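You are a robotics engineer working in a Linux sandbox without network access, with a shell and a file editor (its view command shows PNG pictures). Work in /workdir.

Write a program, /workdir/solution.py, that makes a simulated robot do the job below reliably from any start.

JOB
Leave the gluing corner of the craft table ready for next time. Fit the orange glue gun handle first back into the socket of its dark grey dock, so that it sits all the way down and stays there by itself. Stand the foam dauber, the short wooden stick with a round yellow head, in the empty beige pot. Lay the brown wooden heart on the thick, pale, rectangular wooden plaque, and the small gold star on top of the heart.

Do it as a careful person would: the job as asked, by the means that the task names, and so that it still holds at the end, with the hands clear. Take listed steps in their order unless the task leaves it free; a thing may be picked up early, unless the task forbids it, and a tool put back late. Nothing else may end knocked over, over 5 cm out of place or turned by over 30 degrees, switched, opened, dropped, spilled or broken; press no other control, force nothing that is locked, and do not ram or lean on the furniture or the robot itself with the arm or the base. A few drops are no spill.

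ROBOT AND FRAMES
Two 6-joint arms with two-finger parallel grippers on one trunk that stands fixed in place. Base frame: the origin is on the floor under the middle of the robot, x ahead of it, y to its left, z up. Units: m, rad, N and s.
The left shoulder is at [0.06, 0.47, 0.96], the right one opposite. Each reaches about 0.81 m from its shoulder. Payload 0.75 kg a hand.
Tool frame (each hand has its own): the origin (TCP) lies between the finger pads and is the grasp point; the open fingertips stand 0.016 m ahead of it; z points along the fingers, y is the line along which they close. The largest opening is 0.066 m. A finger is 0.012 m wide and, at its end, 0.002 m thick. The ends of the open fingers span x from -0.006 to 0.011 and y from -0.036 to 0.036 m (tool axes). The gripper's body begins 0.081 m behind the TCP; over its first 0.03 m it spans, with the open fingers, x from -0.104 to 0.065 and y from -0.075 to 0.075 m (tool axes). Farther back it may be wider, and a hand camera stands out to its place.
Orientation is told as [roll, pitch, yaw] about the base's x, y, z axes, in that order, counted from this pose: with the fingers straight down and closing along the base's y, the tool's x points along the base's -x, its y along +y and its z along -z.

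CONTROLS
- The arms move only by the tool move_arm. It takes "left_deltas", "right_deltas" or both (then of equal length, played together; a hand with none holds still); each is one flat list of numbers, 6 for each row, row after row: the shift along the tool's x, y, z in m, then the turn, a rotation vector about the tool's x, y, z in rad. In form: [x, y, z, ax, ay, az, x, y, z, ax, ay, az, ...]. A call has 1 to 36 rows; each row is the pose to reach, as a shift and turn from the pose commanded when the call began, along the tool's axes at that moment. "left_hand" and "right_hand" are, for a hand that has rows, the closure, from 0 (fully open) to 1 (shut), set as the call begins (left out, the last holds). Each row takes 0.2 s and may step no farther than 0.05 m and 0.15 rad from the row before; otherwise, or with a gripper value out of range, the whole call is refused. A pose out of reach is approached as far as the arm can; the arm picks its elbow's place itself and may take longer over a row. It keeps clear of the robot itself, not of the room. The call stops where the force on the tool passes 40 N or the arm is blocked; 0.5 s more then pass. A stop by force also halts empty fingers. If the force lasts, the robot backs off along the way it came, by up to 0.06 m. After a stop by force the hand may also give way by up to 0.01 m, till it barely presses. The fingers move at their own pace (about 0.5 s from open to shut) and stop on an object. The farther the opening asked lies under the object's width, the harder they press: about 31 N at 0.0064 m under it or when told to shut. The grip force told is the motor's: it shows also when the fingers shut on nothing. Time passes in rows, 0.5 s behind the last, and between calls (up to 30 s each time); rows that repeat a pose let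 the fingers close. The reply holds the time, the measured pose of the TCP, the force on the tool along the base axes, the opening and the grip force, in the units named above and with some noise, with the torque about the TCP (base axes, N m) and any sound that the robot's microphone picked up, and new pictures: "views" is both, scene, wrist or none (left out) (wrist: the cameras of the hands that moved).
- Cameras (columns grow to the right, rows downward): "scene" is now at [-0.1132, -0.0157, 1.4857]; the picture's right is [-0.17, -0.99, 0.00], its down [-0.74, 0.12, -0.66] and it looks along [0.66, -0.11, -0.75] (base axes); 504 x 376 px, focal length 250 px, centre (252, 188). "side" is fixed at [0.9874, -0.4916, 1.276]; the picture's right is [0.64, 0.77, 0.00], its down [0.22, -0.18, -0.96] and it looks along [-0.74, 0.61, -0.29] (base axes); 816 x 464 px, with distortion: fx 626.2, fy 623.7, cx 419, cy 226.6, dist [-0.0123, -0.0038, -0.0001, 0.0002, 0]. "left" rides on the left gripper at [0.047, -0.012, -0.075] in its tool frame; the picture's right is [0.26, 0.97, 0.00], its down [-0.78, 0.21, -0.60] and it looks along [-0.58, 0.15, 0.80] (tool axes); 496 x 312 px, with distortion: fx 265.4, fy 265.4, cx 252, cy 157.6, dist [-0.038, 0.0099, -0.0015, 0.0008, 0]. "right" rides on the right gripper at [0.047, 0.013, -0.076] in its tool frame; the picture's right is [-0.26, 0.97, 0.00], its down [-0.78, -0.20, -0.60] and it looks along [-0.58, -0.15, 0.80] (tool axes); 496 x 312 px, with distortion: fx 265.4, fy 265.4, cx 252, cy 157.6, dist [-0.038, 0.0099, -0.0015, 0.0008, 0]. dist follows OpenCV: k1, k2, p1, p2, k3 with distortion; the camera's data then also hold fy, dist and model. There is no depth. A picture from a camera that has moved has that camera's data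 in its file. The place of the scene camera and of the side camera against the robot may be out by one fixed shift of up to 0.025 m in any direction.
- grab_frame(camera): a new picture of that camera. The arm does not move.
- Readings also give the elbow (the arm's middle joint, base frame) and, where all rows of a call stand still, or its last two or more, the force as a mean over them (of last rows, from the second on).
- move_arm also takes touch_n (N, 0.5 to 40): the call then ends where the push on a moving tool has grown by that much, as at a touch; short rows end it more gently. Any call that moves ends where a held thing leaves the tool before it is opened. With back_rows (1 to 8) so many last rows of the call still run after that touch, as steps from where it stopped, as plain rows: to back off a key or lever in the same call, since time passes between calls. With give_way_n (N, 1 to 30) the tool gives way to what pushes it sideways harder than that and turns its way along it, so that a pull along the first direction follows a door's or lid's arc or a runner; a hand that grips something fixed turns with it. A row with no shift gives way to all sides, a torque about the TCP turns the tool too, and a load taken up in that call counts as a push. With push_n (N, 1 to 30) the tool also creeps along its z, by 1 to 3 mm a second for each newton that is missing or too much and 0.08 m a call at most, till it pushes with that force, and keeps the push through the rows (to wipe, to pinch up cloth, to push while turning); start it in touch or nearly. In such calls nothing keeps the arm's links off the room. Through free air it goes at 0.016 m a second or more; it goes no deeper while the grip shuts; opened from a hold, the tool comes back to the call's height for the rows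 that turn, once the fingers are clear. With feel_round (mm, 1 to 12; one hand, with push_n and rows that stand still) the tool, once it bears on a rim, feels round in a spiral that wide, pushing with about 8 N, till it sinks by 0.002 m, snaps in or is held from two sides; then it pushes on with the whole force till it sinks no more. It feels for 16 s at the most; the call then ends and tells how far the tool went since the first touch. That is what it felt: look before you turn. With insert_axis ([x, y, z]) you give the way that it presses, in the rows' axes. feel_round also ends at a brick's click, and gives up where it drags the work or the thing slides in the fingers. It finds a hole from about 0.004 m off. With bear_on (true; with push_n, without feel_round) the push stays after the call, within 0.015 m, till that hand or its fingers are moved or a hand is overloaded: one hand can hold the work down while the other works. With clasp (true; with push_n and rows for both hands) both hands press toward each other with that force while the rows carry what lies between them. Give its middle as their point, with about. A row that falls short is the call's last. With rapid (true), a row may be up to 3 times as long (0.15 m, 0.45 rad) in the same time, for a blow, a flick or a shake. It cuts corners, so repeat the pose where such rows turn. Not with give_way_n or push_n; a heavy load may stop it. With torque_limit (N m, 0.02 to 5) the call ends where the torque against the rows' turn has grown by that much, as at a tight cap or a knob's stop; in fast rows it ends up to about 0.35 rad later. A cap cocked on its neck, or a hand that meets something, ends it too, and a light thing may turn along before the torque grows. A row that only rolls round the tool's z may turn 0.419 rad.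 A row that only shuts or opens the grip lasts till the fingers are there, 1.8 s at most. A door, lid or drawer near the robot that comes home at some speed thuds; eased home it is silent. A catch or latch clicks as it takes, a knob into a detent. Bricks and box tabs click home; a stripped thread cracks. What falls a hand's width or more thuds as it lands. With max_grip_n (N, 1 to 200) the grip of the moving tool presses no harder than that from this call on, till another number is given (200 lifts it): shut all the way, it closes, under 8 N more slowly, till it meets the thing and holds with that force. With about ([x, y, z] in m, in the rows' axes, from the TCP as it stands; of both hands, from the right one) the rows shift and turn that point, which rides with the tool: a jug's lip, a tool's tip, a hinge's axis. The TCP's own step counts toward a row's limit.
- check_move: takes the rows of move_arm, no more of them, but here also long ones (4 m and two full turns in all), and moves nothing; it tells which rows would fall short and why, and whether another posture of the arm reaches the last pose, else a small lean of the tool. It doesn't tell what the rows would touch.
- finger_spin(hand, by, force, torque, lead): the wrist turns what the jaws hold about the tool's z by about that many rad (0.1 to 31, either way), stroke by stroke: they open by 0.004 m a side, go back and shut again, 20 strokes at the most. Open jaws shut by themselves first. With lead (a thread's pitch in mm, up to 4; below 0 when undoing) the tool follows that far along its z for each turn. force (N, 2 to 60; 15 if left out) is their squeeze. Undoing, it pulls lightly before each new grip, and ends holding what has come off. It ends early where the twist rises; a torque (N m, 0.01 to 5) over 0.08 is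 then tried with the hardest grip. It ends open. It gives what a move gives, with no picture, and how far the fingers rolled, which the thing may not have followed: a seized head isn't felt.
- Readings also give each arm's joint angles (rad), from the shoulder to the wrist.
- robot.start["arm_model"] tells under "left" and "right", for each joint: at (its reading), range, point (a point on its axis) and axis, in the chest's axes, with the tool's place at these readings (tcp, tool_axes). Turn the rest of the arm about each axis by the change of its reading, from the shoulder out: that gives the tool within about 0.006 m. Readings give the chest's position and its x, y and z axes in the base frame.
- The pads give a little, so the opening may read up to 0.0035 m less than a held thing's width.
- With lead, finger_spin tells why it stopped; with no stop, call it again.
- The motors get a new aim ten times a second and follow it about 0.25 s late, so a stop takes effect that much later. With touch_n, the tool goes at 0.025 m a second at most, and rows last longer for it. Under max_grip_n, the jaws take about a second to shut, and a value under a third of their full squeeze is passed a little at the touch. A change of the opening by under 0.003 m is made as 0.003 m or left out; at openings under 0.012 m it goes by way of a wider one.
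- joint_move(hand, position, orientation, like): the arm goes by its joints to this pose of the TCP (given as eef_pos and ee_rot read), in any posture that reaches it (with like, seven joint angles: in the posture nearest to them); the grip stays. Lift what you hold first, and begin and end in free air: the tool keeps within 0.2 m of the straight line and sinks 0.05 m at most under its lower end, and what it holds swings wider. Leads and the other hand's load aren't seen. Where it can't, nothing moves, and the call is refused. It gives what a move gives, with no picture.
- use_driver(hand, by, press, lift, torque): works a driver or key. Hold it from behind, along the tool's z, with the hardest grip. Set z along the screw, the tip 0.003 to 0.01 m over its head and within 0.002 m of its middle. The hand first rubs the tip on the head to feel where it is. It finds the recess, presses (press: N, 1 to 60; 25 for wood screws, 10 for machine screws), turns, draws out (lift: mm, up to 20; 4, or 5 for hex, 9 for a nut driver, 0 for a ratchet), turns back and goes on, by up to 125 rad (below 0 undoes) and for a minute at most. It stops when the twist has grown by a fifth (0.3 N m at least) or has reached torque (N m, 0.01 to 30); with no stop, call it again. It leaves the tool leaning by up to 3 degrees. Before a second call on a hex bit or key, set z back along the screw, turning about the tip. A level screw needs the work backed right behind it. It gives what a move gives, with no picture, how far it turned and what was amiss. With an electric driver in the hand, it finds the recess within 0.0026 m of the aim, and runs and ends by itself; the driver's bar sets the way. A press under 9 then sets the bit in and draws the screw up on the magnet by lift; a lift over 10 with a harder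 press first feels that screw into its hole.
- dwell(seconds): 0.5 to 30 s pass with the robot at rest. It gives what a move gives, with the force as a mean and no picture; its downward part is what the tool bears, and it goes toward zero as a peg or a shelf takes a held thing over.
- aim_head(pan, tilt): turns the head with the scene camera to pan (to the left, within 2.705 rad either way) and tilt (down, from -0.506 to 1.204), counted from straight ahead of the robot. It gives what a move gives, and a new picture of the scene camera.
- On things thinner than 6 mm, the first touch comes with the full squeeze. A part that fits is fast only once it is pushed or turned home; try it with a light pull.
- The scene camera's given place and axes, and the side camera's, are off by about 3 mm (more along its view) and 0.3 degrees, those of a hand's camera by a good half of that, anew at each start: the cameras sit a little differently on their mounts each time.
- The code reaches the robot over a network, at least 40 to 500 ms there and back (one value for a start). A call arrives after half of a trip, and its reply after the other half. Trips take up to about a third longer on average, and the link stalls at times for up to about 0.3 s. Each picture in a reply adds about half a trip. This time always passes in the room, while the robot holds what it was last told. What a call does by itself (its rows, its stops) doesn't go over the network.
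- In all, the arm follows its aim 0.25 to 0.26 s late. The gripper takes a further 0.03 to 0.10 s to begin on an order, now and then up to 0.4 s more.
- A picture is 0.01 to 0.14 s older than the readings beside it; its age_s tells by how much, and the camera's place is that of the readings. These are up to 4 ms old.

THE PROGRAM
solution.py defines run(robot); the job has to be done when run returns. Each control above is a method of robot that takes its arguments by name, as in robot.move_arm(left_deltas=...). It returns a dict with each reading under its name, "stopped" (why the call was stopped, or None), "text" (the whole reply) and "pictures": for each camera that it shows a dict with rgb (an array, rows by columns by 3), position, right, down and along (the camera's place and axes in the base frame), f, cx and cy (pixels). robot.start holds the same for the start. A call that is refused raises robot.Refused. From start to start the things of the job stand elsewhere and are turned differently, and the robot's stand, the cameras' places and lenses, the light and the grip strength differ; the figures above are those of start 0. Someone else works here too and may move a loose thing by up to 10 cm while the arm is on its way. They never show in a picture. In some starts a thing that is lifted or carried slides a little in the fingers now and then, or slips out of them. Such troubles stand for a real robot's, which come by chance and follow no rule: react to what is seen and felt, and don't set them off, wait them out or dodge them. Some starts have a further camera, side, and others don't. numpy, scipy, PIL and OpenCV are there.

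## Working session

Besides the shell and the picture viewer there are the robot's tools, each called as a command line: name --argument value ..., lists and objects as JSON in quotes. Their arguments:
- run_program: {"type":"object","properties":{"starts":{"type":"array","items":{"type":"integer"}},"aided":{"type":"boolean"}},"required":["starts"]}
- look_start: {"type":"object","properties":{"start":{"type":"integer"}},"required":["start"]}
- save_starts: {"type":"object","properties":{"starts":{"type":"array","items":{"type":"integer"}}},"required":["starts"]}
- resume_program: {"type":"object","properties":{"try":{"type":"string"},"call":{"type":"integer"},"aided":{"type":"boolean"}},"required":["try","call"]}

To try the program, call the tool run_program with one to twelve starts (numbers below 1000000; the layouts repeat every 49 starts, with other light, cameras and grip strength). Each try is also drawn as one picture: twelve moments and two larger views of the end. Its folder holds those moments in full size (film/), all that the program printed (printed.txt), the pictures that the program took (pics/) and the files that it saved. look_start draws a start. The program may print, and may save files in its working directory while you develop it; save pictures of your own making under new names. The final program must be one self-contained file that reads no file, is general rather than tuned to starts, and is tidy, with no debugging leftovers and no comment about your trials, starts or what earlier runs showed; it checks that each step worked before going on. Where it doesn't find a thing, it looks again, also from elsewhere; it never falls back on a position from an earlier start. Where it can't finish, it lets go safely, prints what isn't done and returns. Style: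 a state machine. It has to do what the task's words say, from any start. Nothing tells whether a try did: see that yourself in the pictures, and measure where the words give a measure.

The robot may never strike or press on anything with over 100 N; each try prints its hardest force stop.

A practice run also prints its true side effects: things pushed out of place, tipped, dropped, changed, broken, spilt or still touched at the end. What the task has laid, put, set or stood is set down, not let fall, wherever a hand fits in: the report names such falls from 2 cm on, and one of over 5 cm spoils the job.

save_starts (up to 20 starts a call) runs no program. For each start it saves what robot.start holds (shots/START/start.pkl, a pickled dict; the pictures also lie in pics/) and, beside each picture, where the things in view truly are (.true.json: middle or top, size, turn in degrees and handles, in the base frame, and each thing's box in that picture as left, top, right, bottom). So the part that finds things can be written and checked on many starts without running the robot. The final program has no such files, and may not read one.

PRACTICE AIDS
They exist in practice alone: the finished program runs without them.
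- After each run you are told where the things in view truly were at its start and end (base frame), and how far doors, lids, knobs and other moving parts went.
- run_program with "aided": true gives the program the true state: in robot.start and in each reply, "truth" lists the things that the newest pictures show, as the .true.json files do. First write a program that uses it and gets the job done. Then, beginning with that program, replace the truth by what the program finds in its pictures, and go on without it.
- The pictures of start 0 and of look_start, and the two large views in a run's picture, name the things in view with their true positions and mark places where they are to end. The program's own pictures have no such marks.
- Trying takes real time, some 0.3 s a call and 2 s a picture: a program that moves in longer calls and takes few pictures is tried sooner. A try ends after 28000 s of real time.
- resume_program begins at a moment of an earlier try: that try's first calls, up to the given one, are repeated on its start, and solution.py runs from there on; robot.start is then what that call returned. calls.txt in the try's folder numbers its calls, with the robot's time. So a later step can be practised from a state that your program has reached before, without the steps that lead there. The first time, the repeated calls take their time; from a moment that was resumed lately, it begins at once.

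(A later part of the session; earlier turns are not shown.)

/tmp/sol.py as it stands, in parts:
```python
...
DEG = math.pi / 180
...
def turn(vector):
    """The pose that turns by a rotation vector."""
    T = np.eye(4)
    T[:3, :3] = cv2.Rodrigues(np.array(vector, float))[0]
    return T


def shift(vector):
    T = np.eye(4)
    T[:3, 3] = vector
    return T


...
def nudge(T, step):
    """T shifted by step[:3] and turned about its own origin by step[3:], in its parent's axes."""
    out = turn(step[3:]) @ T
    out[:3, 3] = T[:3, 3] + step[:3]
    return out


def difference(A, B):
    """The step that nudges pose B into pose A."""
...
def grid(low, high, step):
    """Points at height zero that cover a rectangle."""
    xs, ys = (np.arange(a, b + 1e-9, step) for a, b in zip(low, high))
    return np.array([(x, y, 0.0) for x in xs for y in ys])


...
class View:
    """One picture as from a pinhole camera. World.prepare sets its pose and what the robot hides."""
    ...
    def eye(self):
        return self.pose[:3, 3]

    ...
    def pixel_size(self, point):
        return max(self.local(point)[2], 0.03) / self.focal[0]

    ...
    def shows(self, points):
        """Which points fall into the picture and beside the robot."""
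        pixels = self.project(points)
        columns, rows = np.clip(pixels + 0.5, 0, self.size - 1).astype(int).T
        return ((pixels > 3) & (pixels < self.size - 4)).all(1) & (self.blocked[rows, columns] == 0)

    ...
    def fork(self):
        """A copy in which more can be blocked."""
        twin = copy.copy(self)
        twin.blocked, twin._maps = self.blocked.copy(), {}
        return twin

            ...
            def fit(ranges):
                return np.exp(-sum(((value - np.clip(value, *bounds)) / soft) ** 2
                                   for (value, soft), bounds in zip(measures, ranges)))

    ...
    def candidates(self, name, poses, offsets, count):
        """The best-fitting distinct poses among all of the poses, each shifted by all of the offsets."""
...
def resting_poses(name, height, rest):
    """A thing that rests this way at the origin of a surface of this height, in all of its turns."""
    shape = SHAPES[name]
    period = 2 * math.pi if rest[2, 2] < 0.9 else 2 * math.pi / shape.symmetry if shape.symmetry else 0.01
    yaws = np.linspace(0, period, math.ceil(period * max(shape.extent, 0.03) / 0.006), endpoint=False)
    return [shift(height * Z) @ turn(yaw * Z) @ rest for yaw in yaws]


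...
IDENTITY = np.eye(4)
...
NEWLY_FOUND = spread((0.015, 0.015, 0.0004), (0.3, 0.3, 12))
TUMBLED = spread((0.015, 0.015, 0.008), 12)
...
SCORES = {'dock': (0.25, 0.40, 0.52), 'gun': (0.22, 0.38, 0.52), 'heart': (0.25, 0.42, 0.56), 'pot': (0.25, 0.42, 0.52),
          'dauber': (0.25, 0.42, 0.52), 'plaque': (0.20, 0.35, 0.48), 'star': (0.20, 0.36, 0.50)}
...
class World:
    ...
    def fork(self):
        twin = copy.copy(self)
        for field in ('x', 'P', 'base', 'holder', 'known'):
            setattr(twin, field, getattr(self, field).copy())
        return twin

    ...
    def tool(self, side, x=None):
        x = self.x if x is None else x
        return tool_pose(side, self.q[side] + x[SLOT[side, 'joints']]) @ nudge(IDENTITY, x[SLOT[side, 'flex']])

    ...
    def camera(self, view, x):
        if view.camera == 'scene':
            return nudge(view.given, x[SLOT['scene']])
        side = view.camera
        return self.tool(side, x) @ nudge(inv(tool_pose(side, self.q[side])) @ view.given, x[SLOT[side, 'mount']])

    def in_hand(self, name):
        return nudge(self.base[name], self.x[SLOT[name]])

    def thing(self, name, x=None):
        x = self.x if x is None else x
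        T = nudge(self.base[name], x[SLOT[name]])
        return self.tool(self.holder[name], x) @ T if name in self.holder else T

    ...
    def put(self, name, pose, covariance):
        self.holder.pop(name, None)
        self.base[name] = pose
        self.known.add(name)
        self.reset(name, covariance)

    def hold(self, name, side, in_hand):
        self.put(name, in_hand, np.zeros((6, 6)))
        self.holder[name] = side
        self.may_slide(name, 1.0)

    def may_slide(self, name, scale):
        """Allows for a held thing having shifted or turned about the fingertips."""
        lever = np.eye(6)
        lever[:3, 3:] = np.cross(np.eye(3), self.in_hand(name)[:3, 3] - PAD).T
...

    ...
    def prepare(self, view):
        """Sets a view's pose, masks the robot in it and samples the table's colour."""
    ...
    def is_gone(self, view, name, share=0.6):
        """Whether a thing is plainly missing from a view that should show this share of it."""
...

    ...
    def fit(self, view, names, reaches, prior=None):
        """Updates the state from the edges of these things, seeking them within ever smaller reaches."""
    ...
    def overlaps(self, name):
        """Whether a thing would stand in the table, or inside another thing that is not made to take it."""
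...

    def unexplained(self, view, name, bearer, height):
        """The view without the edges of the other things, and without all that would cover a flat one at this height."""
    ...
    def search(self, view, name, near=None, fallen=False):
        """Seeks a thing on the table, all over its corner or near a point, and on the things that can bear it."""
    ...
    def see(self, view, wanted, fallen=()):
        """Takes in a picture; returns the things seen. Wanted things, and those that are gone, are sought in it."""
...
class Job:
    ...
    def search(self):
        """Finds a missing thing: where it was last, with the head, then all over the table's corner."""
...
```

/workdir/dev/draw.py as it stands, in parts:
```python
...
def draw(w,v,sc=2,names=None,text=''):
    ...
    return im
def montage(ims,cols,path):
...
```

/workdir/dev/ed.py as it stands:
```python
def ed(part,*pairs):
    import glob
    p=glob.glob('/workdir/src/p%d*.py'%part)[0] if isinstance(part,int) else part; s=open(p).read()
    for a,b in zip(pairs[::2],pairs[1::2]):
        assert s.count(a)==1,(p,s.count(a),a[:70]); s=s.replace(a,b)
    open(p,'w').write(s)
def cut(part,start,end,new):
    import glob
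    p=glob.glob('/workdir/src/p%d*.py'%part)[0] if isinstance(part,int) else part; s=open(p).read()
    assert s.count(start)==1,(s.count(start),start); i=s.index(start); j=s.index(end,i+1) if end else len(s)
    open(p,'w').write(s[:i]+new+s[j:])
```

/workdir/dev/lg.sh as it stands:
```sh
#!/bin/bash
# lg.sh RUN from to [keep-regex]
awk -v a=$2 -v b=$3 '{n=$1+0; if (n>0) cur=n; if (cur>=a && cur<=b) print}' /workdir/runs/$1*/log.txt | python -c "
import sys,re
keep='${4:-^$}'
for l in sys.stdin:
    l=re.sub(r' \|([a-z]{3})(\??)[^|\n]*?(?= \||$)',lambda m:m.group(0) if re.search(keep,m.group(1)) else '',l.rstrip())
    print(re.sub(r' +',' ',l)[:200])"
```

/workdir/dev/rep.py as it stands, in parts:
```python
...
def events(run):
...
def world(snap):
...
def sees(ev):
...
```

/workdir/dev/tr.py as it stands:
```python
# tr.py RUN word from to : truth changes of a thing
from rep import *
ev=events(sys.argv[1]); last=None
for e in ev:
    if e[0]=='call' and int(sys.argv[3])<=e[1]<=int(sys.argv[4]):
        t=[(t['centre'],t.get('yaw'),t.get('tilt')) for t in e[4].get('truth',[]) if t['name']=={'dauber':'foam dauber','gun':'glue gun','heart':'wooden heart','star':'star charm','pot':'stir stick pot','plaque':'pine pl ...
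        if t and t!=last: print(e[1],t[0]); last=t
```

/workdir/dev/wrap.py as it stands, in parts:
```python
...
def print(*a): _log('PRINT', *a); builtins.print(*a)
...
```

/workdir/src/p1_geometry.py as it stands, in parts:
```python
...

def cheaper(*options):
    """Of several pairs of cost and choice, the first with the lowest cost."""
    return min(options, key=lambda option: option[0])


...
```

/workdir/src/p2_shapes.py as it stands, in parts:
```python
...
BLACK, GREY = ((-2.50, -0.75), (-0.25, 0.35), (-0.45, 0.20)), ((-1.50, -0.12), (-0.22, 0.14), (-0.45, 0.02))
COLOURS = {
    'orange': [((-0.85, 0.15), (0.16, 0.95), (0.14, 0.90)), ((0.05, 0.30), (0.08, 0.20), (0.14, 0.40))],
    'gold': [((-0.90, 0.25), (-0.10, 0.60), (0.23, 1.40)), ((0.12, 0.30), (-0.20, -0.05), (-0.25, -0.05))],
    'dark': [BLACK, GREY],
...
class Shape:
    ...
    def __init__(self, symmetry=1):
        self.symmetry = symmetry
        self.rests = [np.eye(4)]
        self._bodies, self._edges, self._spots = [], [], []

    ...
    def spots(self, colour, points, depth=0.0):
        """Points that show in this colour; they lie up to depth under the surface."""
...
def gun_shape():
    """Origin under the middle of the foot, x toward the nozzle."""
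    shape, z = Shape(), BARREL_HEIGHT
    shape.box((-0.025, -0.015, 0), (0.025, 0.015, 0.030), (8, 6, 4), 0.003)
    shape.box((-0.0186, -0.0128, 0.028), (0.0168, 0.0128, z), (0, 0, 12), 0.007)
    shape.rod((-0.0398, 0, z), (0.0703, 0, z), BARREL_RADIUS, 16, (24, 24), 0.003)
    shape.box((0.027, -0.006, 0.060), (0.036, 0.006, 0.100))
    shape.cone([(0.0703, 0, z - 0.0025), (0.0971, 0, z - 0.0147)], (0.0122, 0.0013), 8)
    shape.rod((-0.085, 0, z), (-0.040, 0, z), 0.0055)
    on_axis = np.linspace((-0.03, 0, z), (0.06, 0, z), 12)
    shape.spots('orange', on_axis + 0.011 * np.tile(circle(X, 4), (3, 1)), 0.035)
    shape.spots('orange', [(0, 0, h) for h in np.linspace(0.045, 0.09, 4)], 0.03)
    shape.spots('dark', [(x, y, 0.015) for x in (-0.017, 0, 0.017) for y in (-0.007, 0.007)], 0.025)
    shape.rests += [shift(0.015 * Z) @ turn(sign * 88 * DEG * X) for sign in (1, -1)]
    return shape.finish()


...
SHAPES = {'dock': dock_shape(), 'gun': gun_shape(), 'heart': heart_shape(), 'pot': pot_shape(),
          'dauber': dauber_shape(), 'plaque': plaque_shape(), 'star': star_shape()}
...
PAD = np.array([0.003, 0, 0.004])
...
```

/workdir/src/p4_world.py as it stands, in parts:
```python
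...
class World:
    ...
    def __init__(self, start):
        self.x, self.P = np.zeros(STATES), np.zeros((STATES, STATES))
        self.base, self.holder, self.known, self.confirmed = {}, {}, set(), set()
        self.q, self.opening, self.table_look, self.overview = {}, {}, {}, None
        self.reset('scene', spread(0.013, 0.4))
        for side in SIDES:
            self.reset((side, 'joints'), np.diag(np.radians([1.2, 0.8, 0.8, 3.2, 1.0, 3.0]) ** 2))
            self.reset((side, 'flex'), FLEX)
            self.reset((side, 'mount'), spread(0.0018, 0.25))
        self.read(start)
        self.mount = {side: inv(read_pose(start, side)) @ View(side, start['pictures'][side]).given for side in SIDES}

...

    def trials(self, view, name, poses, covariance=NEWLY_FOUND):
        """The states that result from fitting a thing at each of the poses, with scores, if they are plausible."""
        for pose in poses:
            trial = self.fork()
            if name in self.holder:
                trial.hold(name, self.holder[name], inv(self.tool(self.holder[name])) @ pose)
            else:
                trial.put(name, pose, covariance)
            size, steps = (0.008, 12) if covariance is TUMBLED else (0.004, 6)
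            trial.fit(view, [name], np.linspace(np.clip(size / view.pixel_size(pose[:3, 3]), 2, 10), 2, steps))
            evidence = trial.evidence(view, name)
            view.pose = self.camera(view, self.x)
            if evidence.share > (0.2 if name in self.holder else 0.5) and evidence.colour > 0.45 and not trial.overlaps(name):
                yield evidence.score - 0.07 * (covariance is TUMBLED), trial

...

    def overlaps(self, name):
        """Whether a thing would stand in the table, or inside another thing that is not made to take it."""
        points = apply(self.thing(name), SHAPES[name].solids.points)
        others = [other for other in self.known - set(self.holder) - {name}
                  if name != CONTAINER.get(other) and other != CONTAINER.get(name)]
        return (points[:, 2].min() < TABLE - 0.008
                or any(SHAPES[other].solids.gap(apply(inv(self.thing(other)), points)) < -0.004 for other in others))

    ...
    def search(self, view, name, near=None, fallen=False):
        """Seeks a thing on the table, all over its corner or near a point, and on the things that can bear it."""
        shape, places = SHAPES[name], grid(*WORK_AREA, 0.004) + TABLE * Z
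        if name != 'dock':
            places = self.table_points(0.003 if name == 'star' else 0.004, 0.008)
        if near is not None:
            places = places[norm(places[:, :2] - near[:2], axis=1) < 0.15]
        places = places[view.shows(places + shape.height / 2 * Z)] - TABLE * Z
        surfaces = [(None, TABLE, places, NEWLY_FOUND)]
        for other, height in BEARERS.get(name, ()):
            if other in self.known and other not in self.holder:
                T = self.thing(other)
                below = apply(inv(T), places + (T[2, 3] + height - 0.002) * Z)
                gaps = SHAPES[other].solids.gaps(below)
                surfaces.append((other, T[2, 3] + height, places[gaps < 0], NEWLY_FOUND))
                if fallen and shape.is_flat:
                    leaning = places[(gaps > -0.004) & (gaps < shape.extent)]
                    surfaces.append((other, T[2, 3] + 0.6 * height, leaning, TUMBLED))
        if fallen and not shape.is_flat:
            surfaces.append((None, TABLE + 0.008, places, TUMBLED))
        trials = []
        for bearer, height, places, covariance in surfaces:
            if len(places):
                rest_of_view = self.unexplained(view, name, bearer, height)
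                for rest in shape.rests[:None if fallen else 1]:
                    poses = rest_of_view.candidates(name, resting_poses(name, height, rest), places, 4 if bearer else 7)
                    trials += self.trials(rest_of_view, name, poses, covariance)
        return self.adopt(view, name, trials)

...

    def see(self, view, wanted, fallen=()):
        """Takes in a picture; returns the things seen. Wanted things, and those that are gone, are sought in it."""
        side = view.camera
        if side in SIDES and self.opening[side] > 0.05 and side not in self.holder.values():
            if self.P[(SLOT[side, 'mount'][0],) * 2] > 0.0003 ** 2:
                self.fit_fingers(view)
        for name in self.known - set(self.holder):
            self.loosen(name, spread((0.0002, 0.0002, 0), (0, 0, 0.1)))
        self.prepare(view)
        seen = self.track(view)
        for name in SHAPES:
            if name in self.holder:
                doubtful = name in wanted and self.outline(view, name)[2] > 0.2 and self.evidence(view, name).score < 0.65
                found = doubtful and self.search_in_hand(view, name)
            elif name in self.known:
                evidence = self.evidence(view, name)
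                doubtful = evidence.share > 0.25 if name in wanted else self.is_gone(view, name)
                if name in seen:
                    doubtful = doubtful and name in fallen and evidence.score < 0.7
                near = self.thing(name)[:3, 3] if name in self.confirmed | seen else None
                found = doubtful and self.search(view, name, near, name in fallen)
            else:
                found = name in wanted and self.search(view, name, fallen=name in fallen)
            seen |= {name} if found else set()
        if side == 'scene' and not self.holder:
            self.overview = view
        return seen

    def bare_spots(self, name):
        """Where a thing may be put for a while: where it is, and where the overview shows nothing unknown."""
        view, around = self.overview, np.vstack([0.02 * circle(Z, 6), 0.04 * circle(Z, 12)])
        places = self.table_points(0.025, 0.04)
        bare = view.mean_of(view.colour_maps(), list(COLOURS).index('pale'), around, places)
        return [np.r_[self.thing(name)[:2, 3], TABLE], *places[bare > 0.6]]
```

```bash
cd /workdir/dev; cp -r ../src /tmp/src_020; cat > /tmp/e.py <<'EOF'
from ed import *
ed(2,"""COLOURS = {
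    'orange': [((-0.85, 0.15), (0.16, 0.95), (0.14, 0.90)), ((0.05, 0.30), (0.08, 0.20), (0.14, 0.40))],
""","""ORANGE = [((-0.85, 0.15), (0.16, 0.95), (0.14, 0.90)), ((0.05, 0.30), (0.08, 0.20), (0.14, 0.40))]
COLOURS = {
    'orange': ORANGE,
    'copper': [*ORANGE, ((-1.30, -0.10), (0.25, 0.95), (0.28, 1.00))],
""",
"""        self.rests = [np.eye(4)]
""","""        self.rests = [np.eye(4)]   # the ways in which it can be set down
        self.props = []            # and further ways in which it may end up after a fall
""",
"""    shape.rests += [shift(0.015 * Z) @ turn(sign * 88 * DEG * X) for sign in (1, -1)]
""","""    shape.spots('copper', np.linspace((0.077, 0, z - 0.0055), (0.085, 0, z - 0.009), 3), 0.016)
    shape.rests += [shift(0.015 * Z) @ turn(sign * 88 * DEG * X) for sign in (1, -1)]
    shape.props += [turn(tilt * DEG * Y) @ shift(-edge * X) for tilt, edge in ((55, 0.024), (-62, -0.024))]
""")
cut(4,"    def trials(self, view","    def overlaps(self","""    def borne_out(self, views, name):
        \"\"\"The score of a thing over several views, each counting by how much of the thing it shows.\"\"\"
        for view in views:
            view.pose = self.camera(view, self.x)
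        found = [self.evidence(view, name) for view in views]
        return sum(evidence.share * evidence.score for evidence in found) / max(sum(e.share for e in found), 0.3)

    def fit_afresh(self, view, name, doubt):
        \"\"\"Fits a thing whose outline may be off by this distance.\"\"\"
        reach = np.clip(doubt / view.pixel_size(self.thing(name)[:3, 3]), 2, 10)
        self.fit(view, [name], np.linspace(reach, 2, round(doubt / 0.00067)))

    def trials(self, view, name, poses, covariance):
        \"\"\"The states that result from fitting a thing at each of the poses, with scores, if they are plausible.

        A thing that has been seen from close by is likelier to be where it was.
        \"\"\"
        for pose in poses:
            trial = self.fork()
            trial.put(name, pose, covariance)
            trial.fit_afresh(view, name, 0.008 if covariance is TUMBLED else 0.004)
            evidence = trial.evidence(view, name)
            view.pose = self.camera(view, self.x)
            stays = name in self.confirmed and is_near(trial.thing(name), self.thing(name), 0.012, 15 * DEG)
            if evidence.share > (0.25 if stays else 0.5) and evidence.colour > 0.45 and not trial.overlaps(name):
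                yield evidence.score + 0.1 * stays - 0.07 * (covariance is TUMBLED), trial

    def adopt(self, trials, needed):
        \"\"\"Goes over to the best of the trials if it has the needed score; returns whether it has.\"\"\"
        score, trial = max(trials, key=lambda option: option[0], default=(0, None))
        if score > needed:
            vars(self).update(vars(trial))
        return score > needed

""")
cut(4,"        trials = []\n        for bearer, height","    def see(self","""        trials, needed = [], SCORES[name][2]
        if name in self.known:
            trials += self.trials(view, name, [self.thing(name)], NEWLY_FOUND)
            needed = max(needed, self.evidence(view, name).score + 0.13)
        for bearer, height, places, covariance in surfaces:
            if len(places):
                rest_of_view = self.unexplained(view, name, bearer, height)
                for rest in shape.rests + shape.props * (bearer is None) if fallen else [IDENTITY]:
                    poses = rest_of_view.candidates(name, resting_poses(name, height, rest), places, 4 if bearer else 7)
                    trials += self.trials(rest_of_view, name, poses, covariance)
        found = self.adopt(trials, needed)
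        view.pose = self.camera(view, self.x)
        return found

    def search_in_hand(self, views, name):
        \"\"\"Seeks a held thing that has slid along the fingers or turned between them, in views taken together.\"\"\"
        side, before = self.holder[name], self.thing(name)
        pivot, rolls = self.tool(side) @ shift(PAD), range(-18, 19, 9)
        poses = [pivot @ turn(np.radians(angles)) @ inv(pivot) @ before
                 for angles in itertools.product(rolls, range(-42, 43, 6), rolls)]
        slides = grid((-0.024, -0.024), (0.024, 0.024), 0.003) @ pivot[:3, [0, 2, 1]].T
        needed, trials = max(self.borne_out(views, name) + 0.04, SCORES[name][1]), []
        for pose in [before] + [pose for view in views for pose in view.candidates(name, poses, slides, 5)]:
            trial = self.fork()
            trial.hold(name, side, inv(self.tool(side)) @ pose)
            trial.may_slide(name, 1.5)
            for view in views:
                trial.fit_afresh(view, name, 0.005)
            step = difference(trial.thing(name), before)
            trials.append((trial.borne_out(views, name) - 0.8 * norm(step[:3]) - 0.05 * norm(step[3:]), trial))
        self.adopt(trials, needed)

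""")
cut(4,"        for name in SHAPES:\n            if name in self.holder:","    def bare_spots","""        for name in [name for name in SHAPES if name not in self.holder]:
            doubtful, near = name in wanted, None
            if name in self.known:
                evidence = self.evidence(view, name)
                doubtful = evidence.share > 0.25 if name in wanted else self.is_gone(view, name)
                if name in seen:
                    doubtful = doubtful and (name in fallen or name not in self.confirmed) and evidence.score < 0.7
                near = self.thing(name)[:3, 3] if name in self.confirmed | seen else None
            if doubtful and self.search(view, name, near, name in fallen):
                seen.add(name)
        self.latest[side] = view
        return seen

""")
ed(4,"self.table_look, self.overview = {}, {}, {}, None","self.table_look, self.latest = {}, {}, {}, {}")
ed(1,'''def cheaper(''','''def is_near(A, B, distance, angle):
    step = difference(A, B)
    return norm(step[:3]) < distance and norm(step[3:]) < angle and np.trace(A[:3, :3].T @ B[:3, :3]) > 0


def cheaper(''')
EOF
PYTHONPATH=.:$PYTHONPATH python /tmp/e.py; grep -n "overview" ../src/* *.py | cut -c1-140; sed -n '/^def difference/,/^def is_near/p' ../src/p1*
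```

```text
../src/p4_world.py:482:        """Where a thing may be put for a while: where it is, and where the overview shows nothing unknown."""
../src/p4_world.py:483:        view, around = self.overview, np.vstack([0.02 * circle(Z, 6), 0.04 * circle(Z, 12)])
../src/p7_job.py:90:    def overview(self):
../src/p7_job.py:129:        self.overview()
../src/p7_job.py:164:            self.overview()
../src/p7_job.py:355:        return State.PLAN if world.overview else State.SURVEY
../src/p7_job.py:378:        self.overview()
e30.py:32:""","self.q, self.opening, self.overview = {}, {}, None","self.q, self.opening, self.table_look, self.overview = {}, {}, {}, None"
e30.py:89:            self.overview()
e30.py:92:            self.overview()
fake.py:38:    if view.camera=='scene': self.overview=view
rep.py:13:    w=World.__new__(World); vars(w).update(copy.deepcopy(snap)); w.overview=None; vars(w).setdefault("table_look",{}); return w
wrap.py:35:    def snap(): return {a: copy.deepcopy(b) for a, b in vars(self).items() if a != 'overview'}
wrap.py:48:    return pickle.dumps(({a: b for a, b in vars(job.world).items() if a != 'overview'}, (job.driver.aim, {s: vars(l) for s, l in 
wrap.py:64:    if v: job.world.overview = v[0]; job.world.prepare(v[0])
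x_heart.py:20:    if not job.confirm('heart'): job.overview(); job.confirm('heart')
def difference(A, B):
    """The step that nudges pose B into pose A."""
    R = A[:3, :3] @ B[:3, :3].T
    axis = np.array([R[2, 1] - R[1, 2], R[0, 2] - R[2, 0], R[1, 0] - R[0, 1]]) / 2
    sine = norm(axis)
    angle = math.atan2(sine, (np.trace(R) - 1) / 2)
    return np.concatenate([A[:3, 3] - B[:3, 3], axis * angle / max(sine, 1e-12)])


def is_near(A, B, distance, angle):
```

```bash
cd /workdir/dev; cat > /tmp/e.py <<'EOF'
from ed import *
ed(1," < angle and np.trace(A[:3, :3].T @ B[:3, :3]) > 0"," < angle")
cut(4,"    def trials(self, view","    def overlaps(self","""    def trials(self, view, name, poses, covariance, needed):
        \"\"\"The states that result from fitting a thing at each of the poses, with their merits, if they score as needed.

        A thing that has been seen from close by is likelier to be where it was.
        \"\"\"
        for pose in poses:
            trial = self.fork()
            trial.put(name, pose, covariance)
            trial.fit_afresh(view, name, 0.008 if covariance is TUMBLED else 0.004)
            evidence = trial.evidence(view, name)
            view.pose = self.camera(view, self.x)
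            score = evidence.score - 0.07 * (covariance is TUMBLED)
            stays = name in self.confirmed and is_near(trial.thing(name), self.thing(name), 0.012, 15 * DEG)
            if score > needed and evidence.colour > 0.45 and evidence.share > 0.5 - 0.25 * stays and not trial.overlaps(name):
                yield score + 0.12 * stays, trial

    def adopt(self, trials):
        \"\"\"Goes over to the trial of most merit; returns whether there is one.\"\"\"
        if trials:
            vars(self).update(vars(max(trials, key=lambda option: option[0])[1]))
        return bool(trials)

""")
ed(4,"""            trials += self.trials(view, name, [self.thing(name)], NEWLY_FOUND)
            needed = max(needed, self.evidence(view, name).score + 0.13)
""","""            needed = max(needed, self.evidence(view, name).score + 0.12)
            trials += self.trials(view, name, [self.thing(name)], NEWLY_FOUND, needed)
""","poses, covariance)\n        found = self.adopt(trials, needed)","poses, covariance, needed)\n        found = self.adopt(trials)",
"""            trials.append((trial.borne_out(views, name) - 0.8 * norm(step[:3]) - 0.05 * norm(step[3:]), trial))
        self.adopt(trials, needed)
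""","""            merit = trial.borne_out(views, name) - 0.8 * norm(step[:3]) - 0.05 * norm(step[3:])
            trials += [(merit, trial)] * bool(merit > needed)
        self.adopt(trials)
""",
"self.table_look, self.latest = {}, {}, {}, {}","self.table_look, self.overview = {}, {}, {}, None",
"        self.latest[side] = view\n","        if side == 'scene' and not self.holder:\n            self.overview = view\n")
EOF
PYTHONPATH=.:$PYTHONPATH python /tmp/e.py; cat > hold.py <<'EOF'
# hold.py THING mode runs.. : scores of held things in pairs of views; mode 'p' perturbs the hold and searches
from rep import *
name,mode=sys.argv[1:3]; rng=np.random.default_rng(0); out=[]
for run in sys.argv[3:]:
    S=sees(events(run)); k=0
    for n,s in S.items():
        t=S.get(n+1)
        if not t or name not in s['before']['holder'] or t['cam']!=s['before']['holder'][name] or s['cam']==t['cam']: continue
        w=world(t['after']); V=[View(u['cam'],u['pic']) for u in (s,t)]; [w.prepare(v) for v in V]
        b=w.borne_out(V,name); k+=1
        if mode=='s': out.append([b,w.evidence(V[0],name).score,w.evidence(V[0],name).share,w.evidence(V[1],name).share]); continue
        if k%3!=1: continue
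        T=w.thing(name); side=w.holder[name]; sc=1 if name in('gun','dauber') else .3
        st=np.r_[rng.uniform(-.018,.018)*sc,0,rng.uniform(-.018,.018)*sc,np.radians(rng.uniform(-1,1,3)*(12,30,12))]
        w.hold(name,side,shift(PAD)@inv(nudge(IDENTITY,st))@shift(-PAD)@w.in_hand(name)); b0=w.borne_out(V,name); t0=time.time(); w.search_in_hand(V,name)
        E=w.thing(name); d=difference(E,T); a=norm(d[3:])/DEG if name!='dauber' else math.acos(min(1,E[:3,2]@T[:3,2]))/DEG
        print(run,n,s['cam'],'rec %.2f pert %.2f found %.2f  off %.1f mm %.1f deg  %.1fs'%(b,b0,w.borne_out(V,name),norm(d[:3])*1000,a,time.time()-t0),flush=True)
if out: print(name,len(out)); print(np.percentile(out,[0,5,10,25,50,90],axis=0).T.round(2))
EOF
R="016_start12 016_start13 016_start17 020_start23 020_start24 020_start25 017_start14 017_start16 019_start19 019_start20"; for t in gun dauber heart star; do PYTHONPATH=.:$PYTHONPATH python hold.py $t s $R; done; PYTHONPATH=.:$PYTHONPATH python hold.py gun p $R
```

```text
gun 60
[[0.27 0.45 0.53 0.66 0.77 0.87]
 [0.15 0.25 0.48 0.67 0.76 0.89]
 [0.44 0.48 0.52 0.59 0.67 0.77]
 [0.22 0.25 0.29 0.32 0.41 0.57]]
dauber 18
[[0.77 0.77 0.77 0.78 0.82 0.89]
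 [0.7  0.7  0.72 0.78 0.79 0.91]
 [0.7  0.7  0.7  0.72 0.72 0.73]
 [0.22 0.22 0.23 0.25 0.67 0.72]]
heart 27
[[0.71 0.71 0.74 0.87 0.91 0.96]
 [0.   0.   0.   0.   0.77 0.95]
 [0.   0.   0.   0.   0.38 0.58]
 [0.56 0.56 0.68 0.82 0.85 0.87]]
star 24
[[0.57 0.6  0.64 0.76 0.86 0.97]
 [0.   0.   0.   0.   0.   0.48]
 [0.   0.   0.   0.   0.   0.34]
 [0.69 0.69 0.72 0.74 0.76 0.78]]
016_start12 26 left rec 0.90 pert 0.19 found 0.95  off 1.3 mm 0.5 deg  2.2s
016_start12 56 left rec 0.45 pert 0.24 found 0.54  off 19.7 mm 17.2 deg  2.7s
016_start13 28 left rec 0.80 pert 0.19 found 0.58  off 29.2 mm 12.7 deg  2.6s
016_start13 58 left rec 0.82 pert 0.24 found 0.55  off 17.8 mm 12.4 deg  2.7s
016_start17 27 left rec 0.79 pert 0.25 found 0.68  off 0.6 mm 3.6 deg  2.9s
016_start17 59 right rec 0.87 pert 0.18 found 0.88  off 0.8 mm 0.4 deg  2.2s
020_start23 24 left rec 0.74 pert 0.25 found 0.78  off 0.5 mm 0.2 deg  2.2s
020_start23 56 right rec 0.81 pert 0.26 found 0.81  off 0.3 mm 0.7 deg  1.9s
020_start24 31 left rec 0.70 pert 0.27 found 0.70  off 0.2 mm 0.2 deg  2.6s
020_start24 61 right rec 0.67 pert 0.26 found 0.50  off 6.5 mm 12.7 deg  2.1s
020_start24 76 right rec 0.53 pert 0.33 found 0.55  off 12.0 mm 12.0 deg  2.1s
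020_start24 91 right rec 0.27 pert 0.12 found 0.63  off 57.1 mm 24.3 deg  1.9s
020_start25 27 left rec 0.82 pert 0.27 found 0.89  off 0.8 mm 1.2 deg  2.9s
020_start25 58 right rec 0.72 pert 0.33 found 0.77  off 1.3 mm 2.1 deg  2.6s
017_start14 65 right rec 0.60 pert 0.26 found 0.66  off 1.8 mm 3.5 deg  2.5s
017_start14 80 right rec 0.69 pert 0.24 found 0.79  off 0.8 mm 1.2 deg  4.0s
017_start14 111 right rec 0.89 pert 0.29 found 0.89  off 0.2 mm 0.1 deg  2.4s
017_start16 25 left rec 0.71 pert 0.20 found 0.55  off 2.8 mm 1.7 deg  3.1s
017_start16 98 right rec 0.45 pert 0.22 found 0.58  off 9.6 mm 7.3 deg  2.5s
017_start16 130 right rec 0.88 pert 0.31 found 0.89  off 0.3 mm 0.2 deg  2.4s
```

```bash
cd /workdir/dev; cat > mv.py <<'EOF'
# mv.py RUN:call ... : views from several runs
from rep import *
ims=[]; C={}
for a in sys.argv[1:]:
    r,n=a.split(':'); C[r]=C.get(r) or sees(events(r)); s=C[r][int(n)]; v=View(s['cam'],s['pic']); w=world(s['after']); w.prepare(v)
    ims.append(draw(w,v,float(os.environ.get('S',1.0)),text=a))
montage(ims,int(os.environ.get('C',3)),'/tmp/v.png')
EOF
S=1.3 C=2 PYTHONPATH=.:$PYTHONPATH python mv.py 016_start12:56 016_start12:57 020_start24:61 020_start24:62 020_start24:91 020_start24:92; ./lg.sh 020_start24 55 100 'doc' | cut -c1-120 | grep "SEE\|PRINT"; PYTHONPATH=.:$PYTHONPATH python rel.py 020_start24 gun dock 61 64 67 76 79 91 94 97
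```

```text
 58 SEE left 0.7s |GUN 72 96 60 d4.2,1.8
 61 SEE right 0.1s |DOC 72 75 80 d0.5,0.0 |GUN 62 67 99 d4.4,2.2
 62 SEE left 0.1s |DOC? 0 0 0 d0.1,0.0 |GUN 67 82 52 d0.1,0.4
 64 SEE right 0.2s |DOC 66 74 94 d0.1,0.0 |GUN 64 72 99 d2.6,1.4
 65 SEE left 0.4s |DOC? 0 0 0 d0.1,0.0 |GUN 67 81 50 d0.2,0.3
 68 SEE right 0.2s |DOC 64 73 91 d0.2,0.0 |GUN 65 85 99 d0.6,0.4
 69 SEE left 0.1s |DOC? 0 0 0 d0.0,0.0 |GUN 71 84 50 d0.2,0.3
PRINT LOWER: the gun has caught on the rim
 73 SEE left 0.8s |GUN 67 83 36 d0.9,0.5
 76 SEE right 0.9s |DOC 89 78 89 d0.5,0.1 |GUN 55 63 61 d3.7,1.5
 77 SEE left 0.3s |DOC? 0 0 0 d0.0,0.0 |GUN 67 89 29 d0.3,0.3
 79 SEE right 0.7s |DOC 78 77 87 d0.1,0.0 |GUN 75 58 74 d12.9,5.9
 80 SEE left 0.3s |DOC? 0 0 0 d0.0,0.0 |GUN 75 68 47 d20.2,7.1
 82 SEE right 0.6s |DOC 74 79 91 d0.2,0.0 |GUN 58 44 96 d3.6,1.5
 83 SEE left 0.3s |DOC? 0 0 0 d0.0,0.0 |GUN 64 74 60 d0.5,0.2
PRINT LOWER: the gun has caught on the rim
 87 SEE left 0.3s |GUN 58 80 39 d2.2,1.4
 91 SEE right 0.9s |DOC 87 69 59 d0.1,0.0 |GUN 72 64 99 d24.4,8.0
 92 SEE left 0.5s |DOC? 0 0 0 d0.0,0.0 |GUN 49 60 99 d55.9,24.1
 94 SEE right 0.8s |DOC 99 71 80 d0.1,0.0 |GUN 61 62 99 d57.3,22.5
 95 SEE left 0.1s |DOC? 0 0 0 d0.1,0.0 |GUN 72 77 83 d0.3,1.0
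 99 SEE right 0.1s |DOC 83 67 83 d0.1,0.0 |GUN 71 69 99 d2.0,1.0
 100 SEE left 0.4s |DOC? 0 0 0 d0.1,0.0 |GUN 72 76 38 d0.2,0.2
61 right est off [ -6.2   0.9 132.6] yaw -89.9 zaxis [0.6 2.9] | true [ -6.  -1. 133.] (-90.0, 3)
64 right est off [ -7.4  -3.  125.8] yaw 269.7 zaxis [0.7 1.3] | true [ -7.  -4. 126.] (-90.0, 1)Traceback (most recent call last):
  File "/workdir/dev/rel.py", line 5, in <module>
    s=S[n]; w=world(s['after']); T={t['name']:t for t in s['reply']['truth']}; g=T.get(NAMES[a]); E=w.thing(a)
      ~^^^
KeyError: 67
```

View /tmp/v.png

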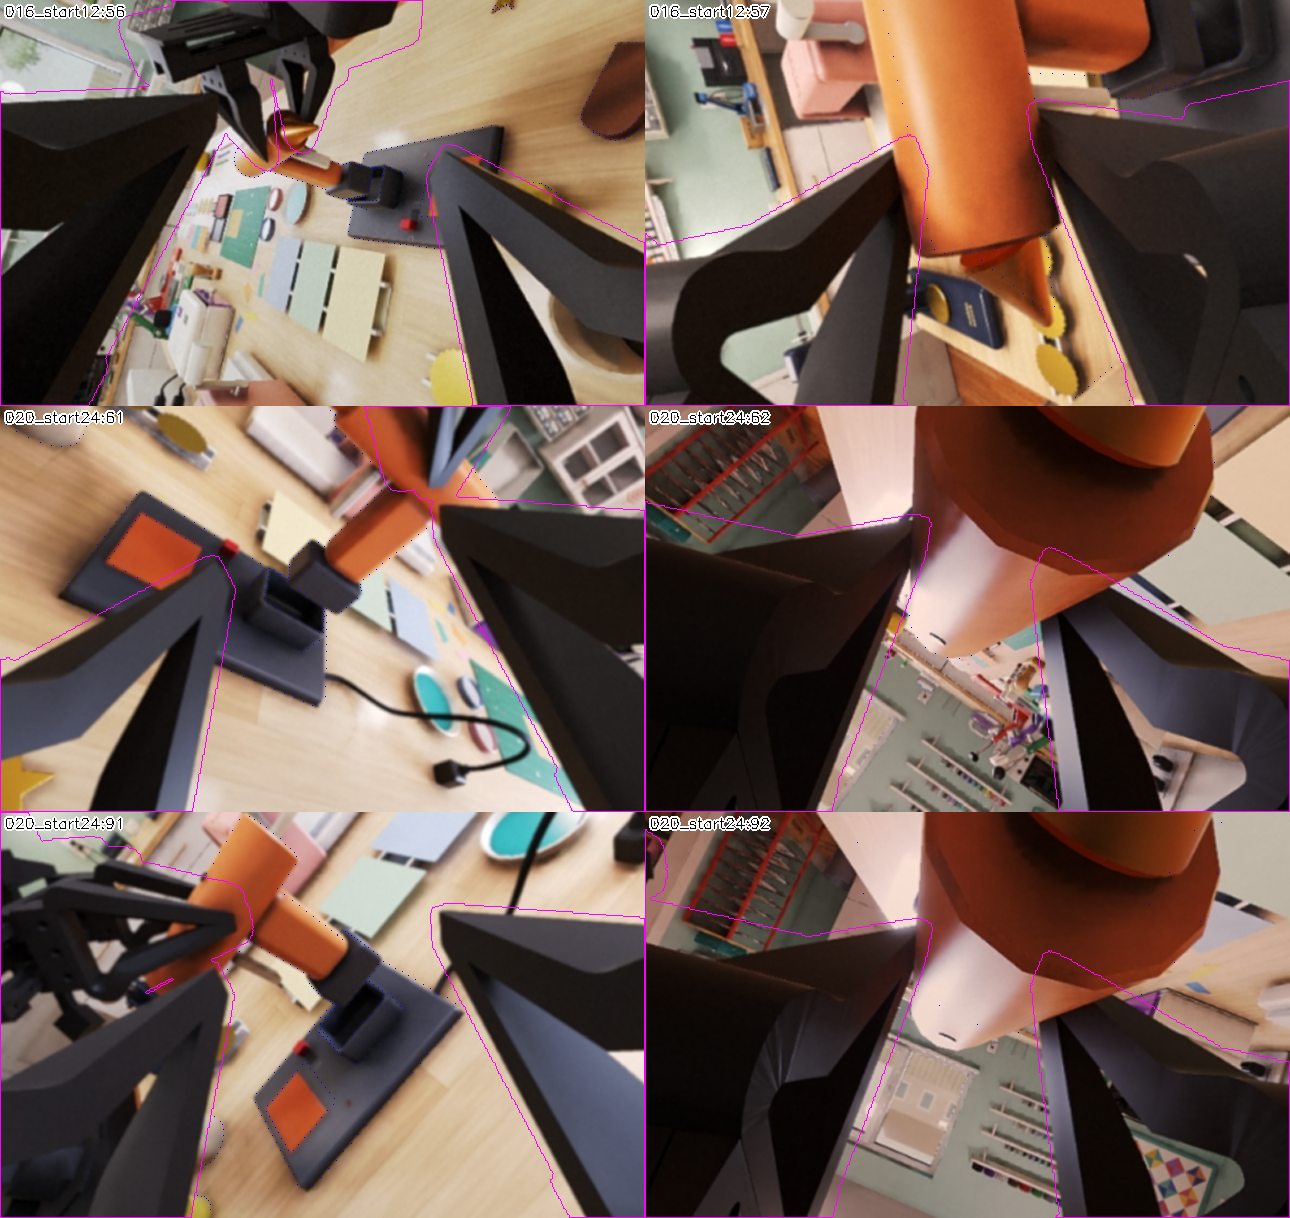

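```bash
cd /workdir/dev; PYTHONPATH=.:$PYTHONPATH python rel.py 020_start24 gun dock 68 69 76 79 82 91 94 99; ./lg.sh 020_start24 66 72 | cut -c1-120; PYTHONPATH=.:$PYTHONPATH python tr.py 020_start24 gun 66 71
```

```text
68 right est off [ -6.3   0.1 116.5] yaw 269.7 zaxis [-0.2  0.5] | true [ -6.  -1. 116.] (-90.0, 1)
69 left est off [ -6.5  -0.1 116.8] yaw 270.0 zaxis [-0.3  0.4] | true [ -6.   0. 116.] (-90.0, 1)
76 right est off [ -6.7  -3.1 134.2] yaw 269.7 zaxis [-0.1  1.6] | true [ -6.  -4. 134.] (-91.0, 2)
79 right est off [-10.2  -4.5 116.7] yaw -86.9 zaxis [4.6 3.4] | true [ -7.  -4. 123.] (-90.0, 4)
82 right est off [ -8.7  -0.1 116.6] yaw -89.9 zaxis [1.1 0.1] | true [  8.  -3. 114.] (-98.0, 7)
91 right est off [  8.7  -0.4 131.3] yaw 268.0 zaxis [-7.7 -1.2] | true [ 10.  -2. 133.] (-98.0, 8)
94 right est off [ 16.7   2.4 152.9] yaw -86.5 zaxis [-21.9   0.5] | true [ 16.   1. 152.] (-89.0, 24)
99 right est off [ -7.6  -0.  118. ] yaw 269.7 zaxis [-0.7  0.8] | true [ -7.   0. 118.] (-91.0, 1)
 66 t166 l to [ 596.7 102.4 1032.6] err [-1.2 -2.3 0.3] 0.2deg F [ 26 -20 2] w 37.2
 67 t168 l to [ 597.8 104.4 1031.3] err [-0.1 -0.2 -0.9] 0.4deg F [ 26 -20 2] w 37.2
 68 SEE right 0.2s |DOC 64 73 91 d0.2,0.0 |GUN 65 85 99 d0.6,0.4
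 69 SEE left 0.1s |DOC? 0 0 0 d0.0,0.0 |GUN 71 84 50 d0.2,0.3
 70 t173 l to [ 600.2 105.6 1023.9] err [ 1.9 0.7 10.7] 1.0deg F [ 4 -3 10] w 37.1
PRINT LOWER: the gun has caught on the rim
RECOVER (292s) gun
 71 t176 l to [ 600.5 106.3 1045.5] err [ 0.3 0.7 -1.5] 0.3deg F [-12 9 -11] w 37.1
CARRY (296s) gun
 72 t181 r to [ 296.6 -467.1 1201. ] err [-8.1 2.9 5.3] 1.8deg F [12 2 12] w 66.0
66 ([0.613, 0.097, 0.977], -90.0, 1)
67 ([0.614, 0.099, 0.976], -90.0, 1)
69 ([0.614, 0.1, 0.976], -90.0, 1)
70 ([0.616, 0.098, 0.97], -91.0, 2)
71 ([0.617, 0.099, 0.991], -91.0, 2)
```

```bash
cd /workdir; grep -c "caught" runs/01[3-9]*/log.txt runs/02*/log.txt | grep -v ":0"; cd dev; cat > /tmp/h2.py <<'EOF'
from rep import *
import functools
def mk(variant):
    def f(self,views,name):
        side,before=self.holder[name],self.thing(name); pivot=self.tool(side)@shift(PAD); ax=inv(pivot)[:3,:3]@before[:3,0]
        if variant=='A': R=[turn(p*DEG*Y)@turn(r*DEG*ax) for p in range(-42,43,3) for r in range(-21,22,3)]
        if variant=='B': R=[turn(np.radians(a)) for a in np.random.default_rng(0).normal(0,1,(900,3))*(9,20,9)]
        poses=[pivot@r@inv(pivot)@before for r in R]
        slides=grid((-.021,-.021),(.021,.021),.003)@pivot[:3,[0,2,1]].T
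        needed,trials=max(self.borne_out(views,name)+.04,SCORES[name][1]),[]
        for pose in [before]+[p for v in views[:NV] for p in v.candidates(name,poses,slides,NC)]:
            t=self.fork(); t.hold(name,side,inv(self.tool(side))@pose); t.may_slide(name,1.5)
            for v in views: t.fit_afresh(v,name,DB)
            st=difference(t.thing(name),before); m=t.borne_out(views,name)-.8*norm(st[:3])-.05*norm(st[3:]); trials+=[(m,t)]*bool(m>needed)
        self.adopt(trials)
    return f
variant,NV,NC,DB,LOOP=sys.argv[1],int(sys.argv[2]),int(sys.argv[3]),float(sys.argv[4]),int(sys.argv[5]); f=mk(variant); name='gun'; rng=np.random.default_rng(0); res=[]; t0=time.time()
for run in "016_start12 016_start13 016_start17 020_start23 020_start24 020_start25 017_start14 017_start16".split():
    S=sees(events(run))
    for n,s in S.items():
        t=S.get(n+1)
        if not t or name not in s['before']['holder'] or t['cam']!=s['before']['holder'][name] or s['cam']==t['cam']: continue
        w=world(t['after']); V=[View(u['cam'],u['pic']) for u in (s,t)]; [w.prepare(v) for v in V]; b=w.borne_out(V,name)
        if b<.7: continue
        T=w.thing(name); side=w.holder[name]; ax=w.in_hand(name)[:3,0]
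        P=shift(np.r_[rng.uniform(-.016,.016),0,rng.uniform(-.016,.016)])@turn(rng.normal(0,3,3)*DEG)@turn(rng.uniform(-28,28)*DEG*Y)@turn(rng.uniform(-14,14)*DEG*ax)
        w.hold(name,side,shift(PAD)@P@shift(-PAD)@w.in_hand(name))
        for i in range(LOOP):
            if w.borne_out(V,name)<.72: f(w,V,name)
        d=difference(w.thing(name),T); res.append((norm(d[:3])<.004,w.borne_out(V,name),b))
res=np.array(res); print(sys.argv[1:],'ok %d/%d'%(res[:,0].sum(),len(res)),'bad scores',res[res[:,0]==0,1].round(2),'%.1fs'%((time.time()-t0)/len(res)))
EOF
export PYTHONPATH=.:$PYTHONPATH OMP_NUM_THREADS=1; (python /tmp/h2.py A 1 10 .007 1;python /tmp/h2.py A 1 10 .007 2) & sleep 2; (python /tmp/h2.py B 1 10 .007 1; python /tmp/h2.py A 2 6 .007 2); wait
```

```text
runs/014_start8/log.txt:1
runs/017_start15/log.txt:3
runs/020_start24/log.txt:2
runs/020_start9/log.txt:2
['A', '1', '10', '.007', '1'] ok 36/40 bad scores [0.5  0.46 0.71 0.4 ] 2.3s
['B', '1', '10', '.007', '1'] ok 35/40 bad scores [0.48 0.54 0.58 0.28 0.44] 3.6s
['A', '1', '10', '.007', '2'] ok 38/40 bad scores [0.5  0.46] 2.4s
['A', '2', '6', '.007', '2'] ok 38/40 bad scores [0.5  0.46] 3.7s
```

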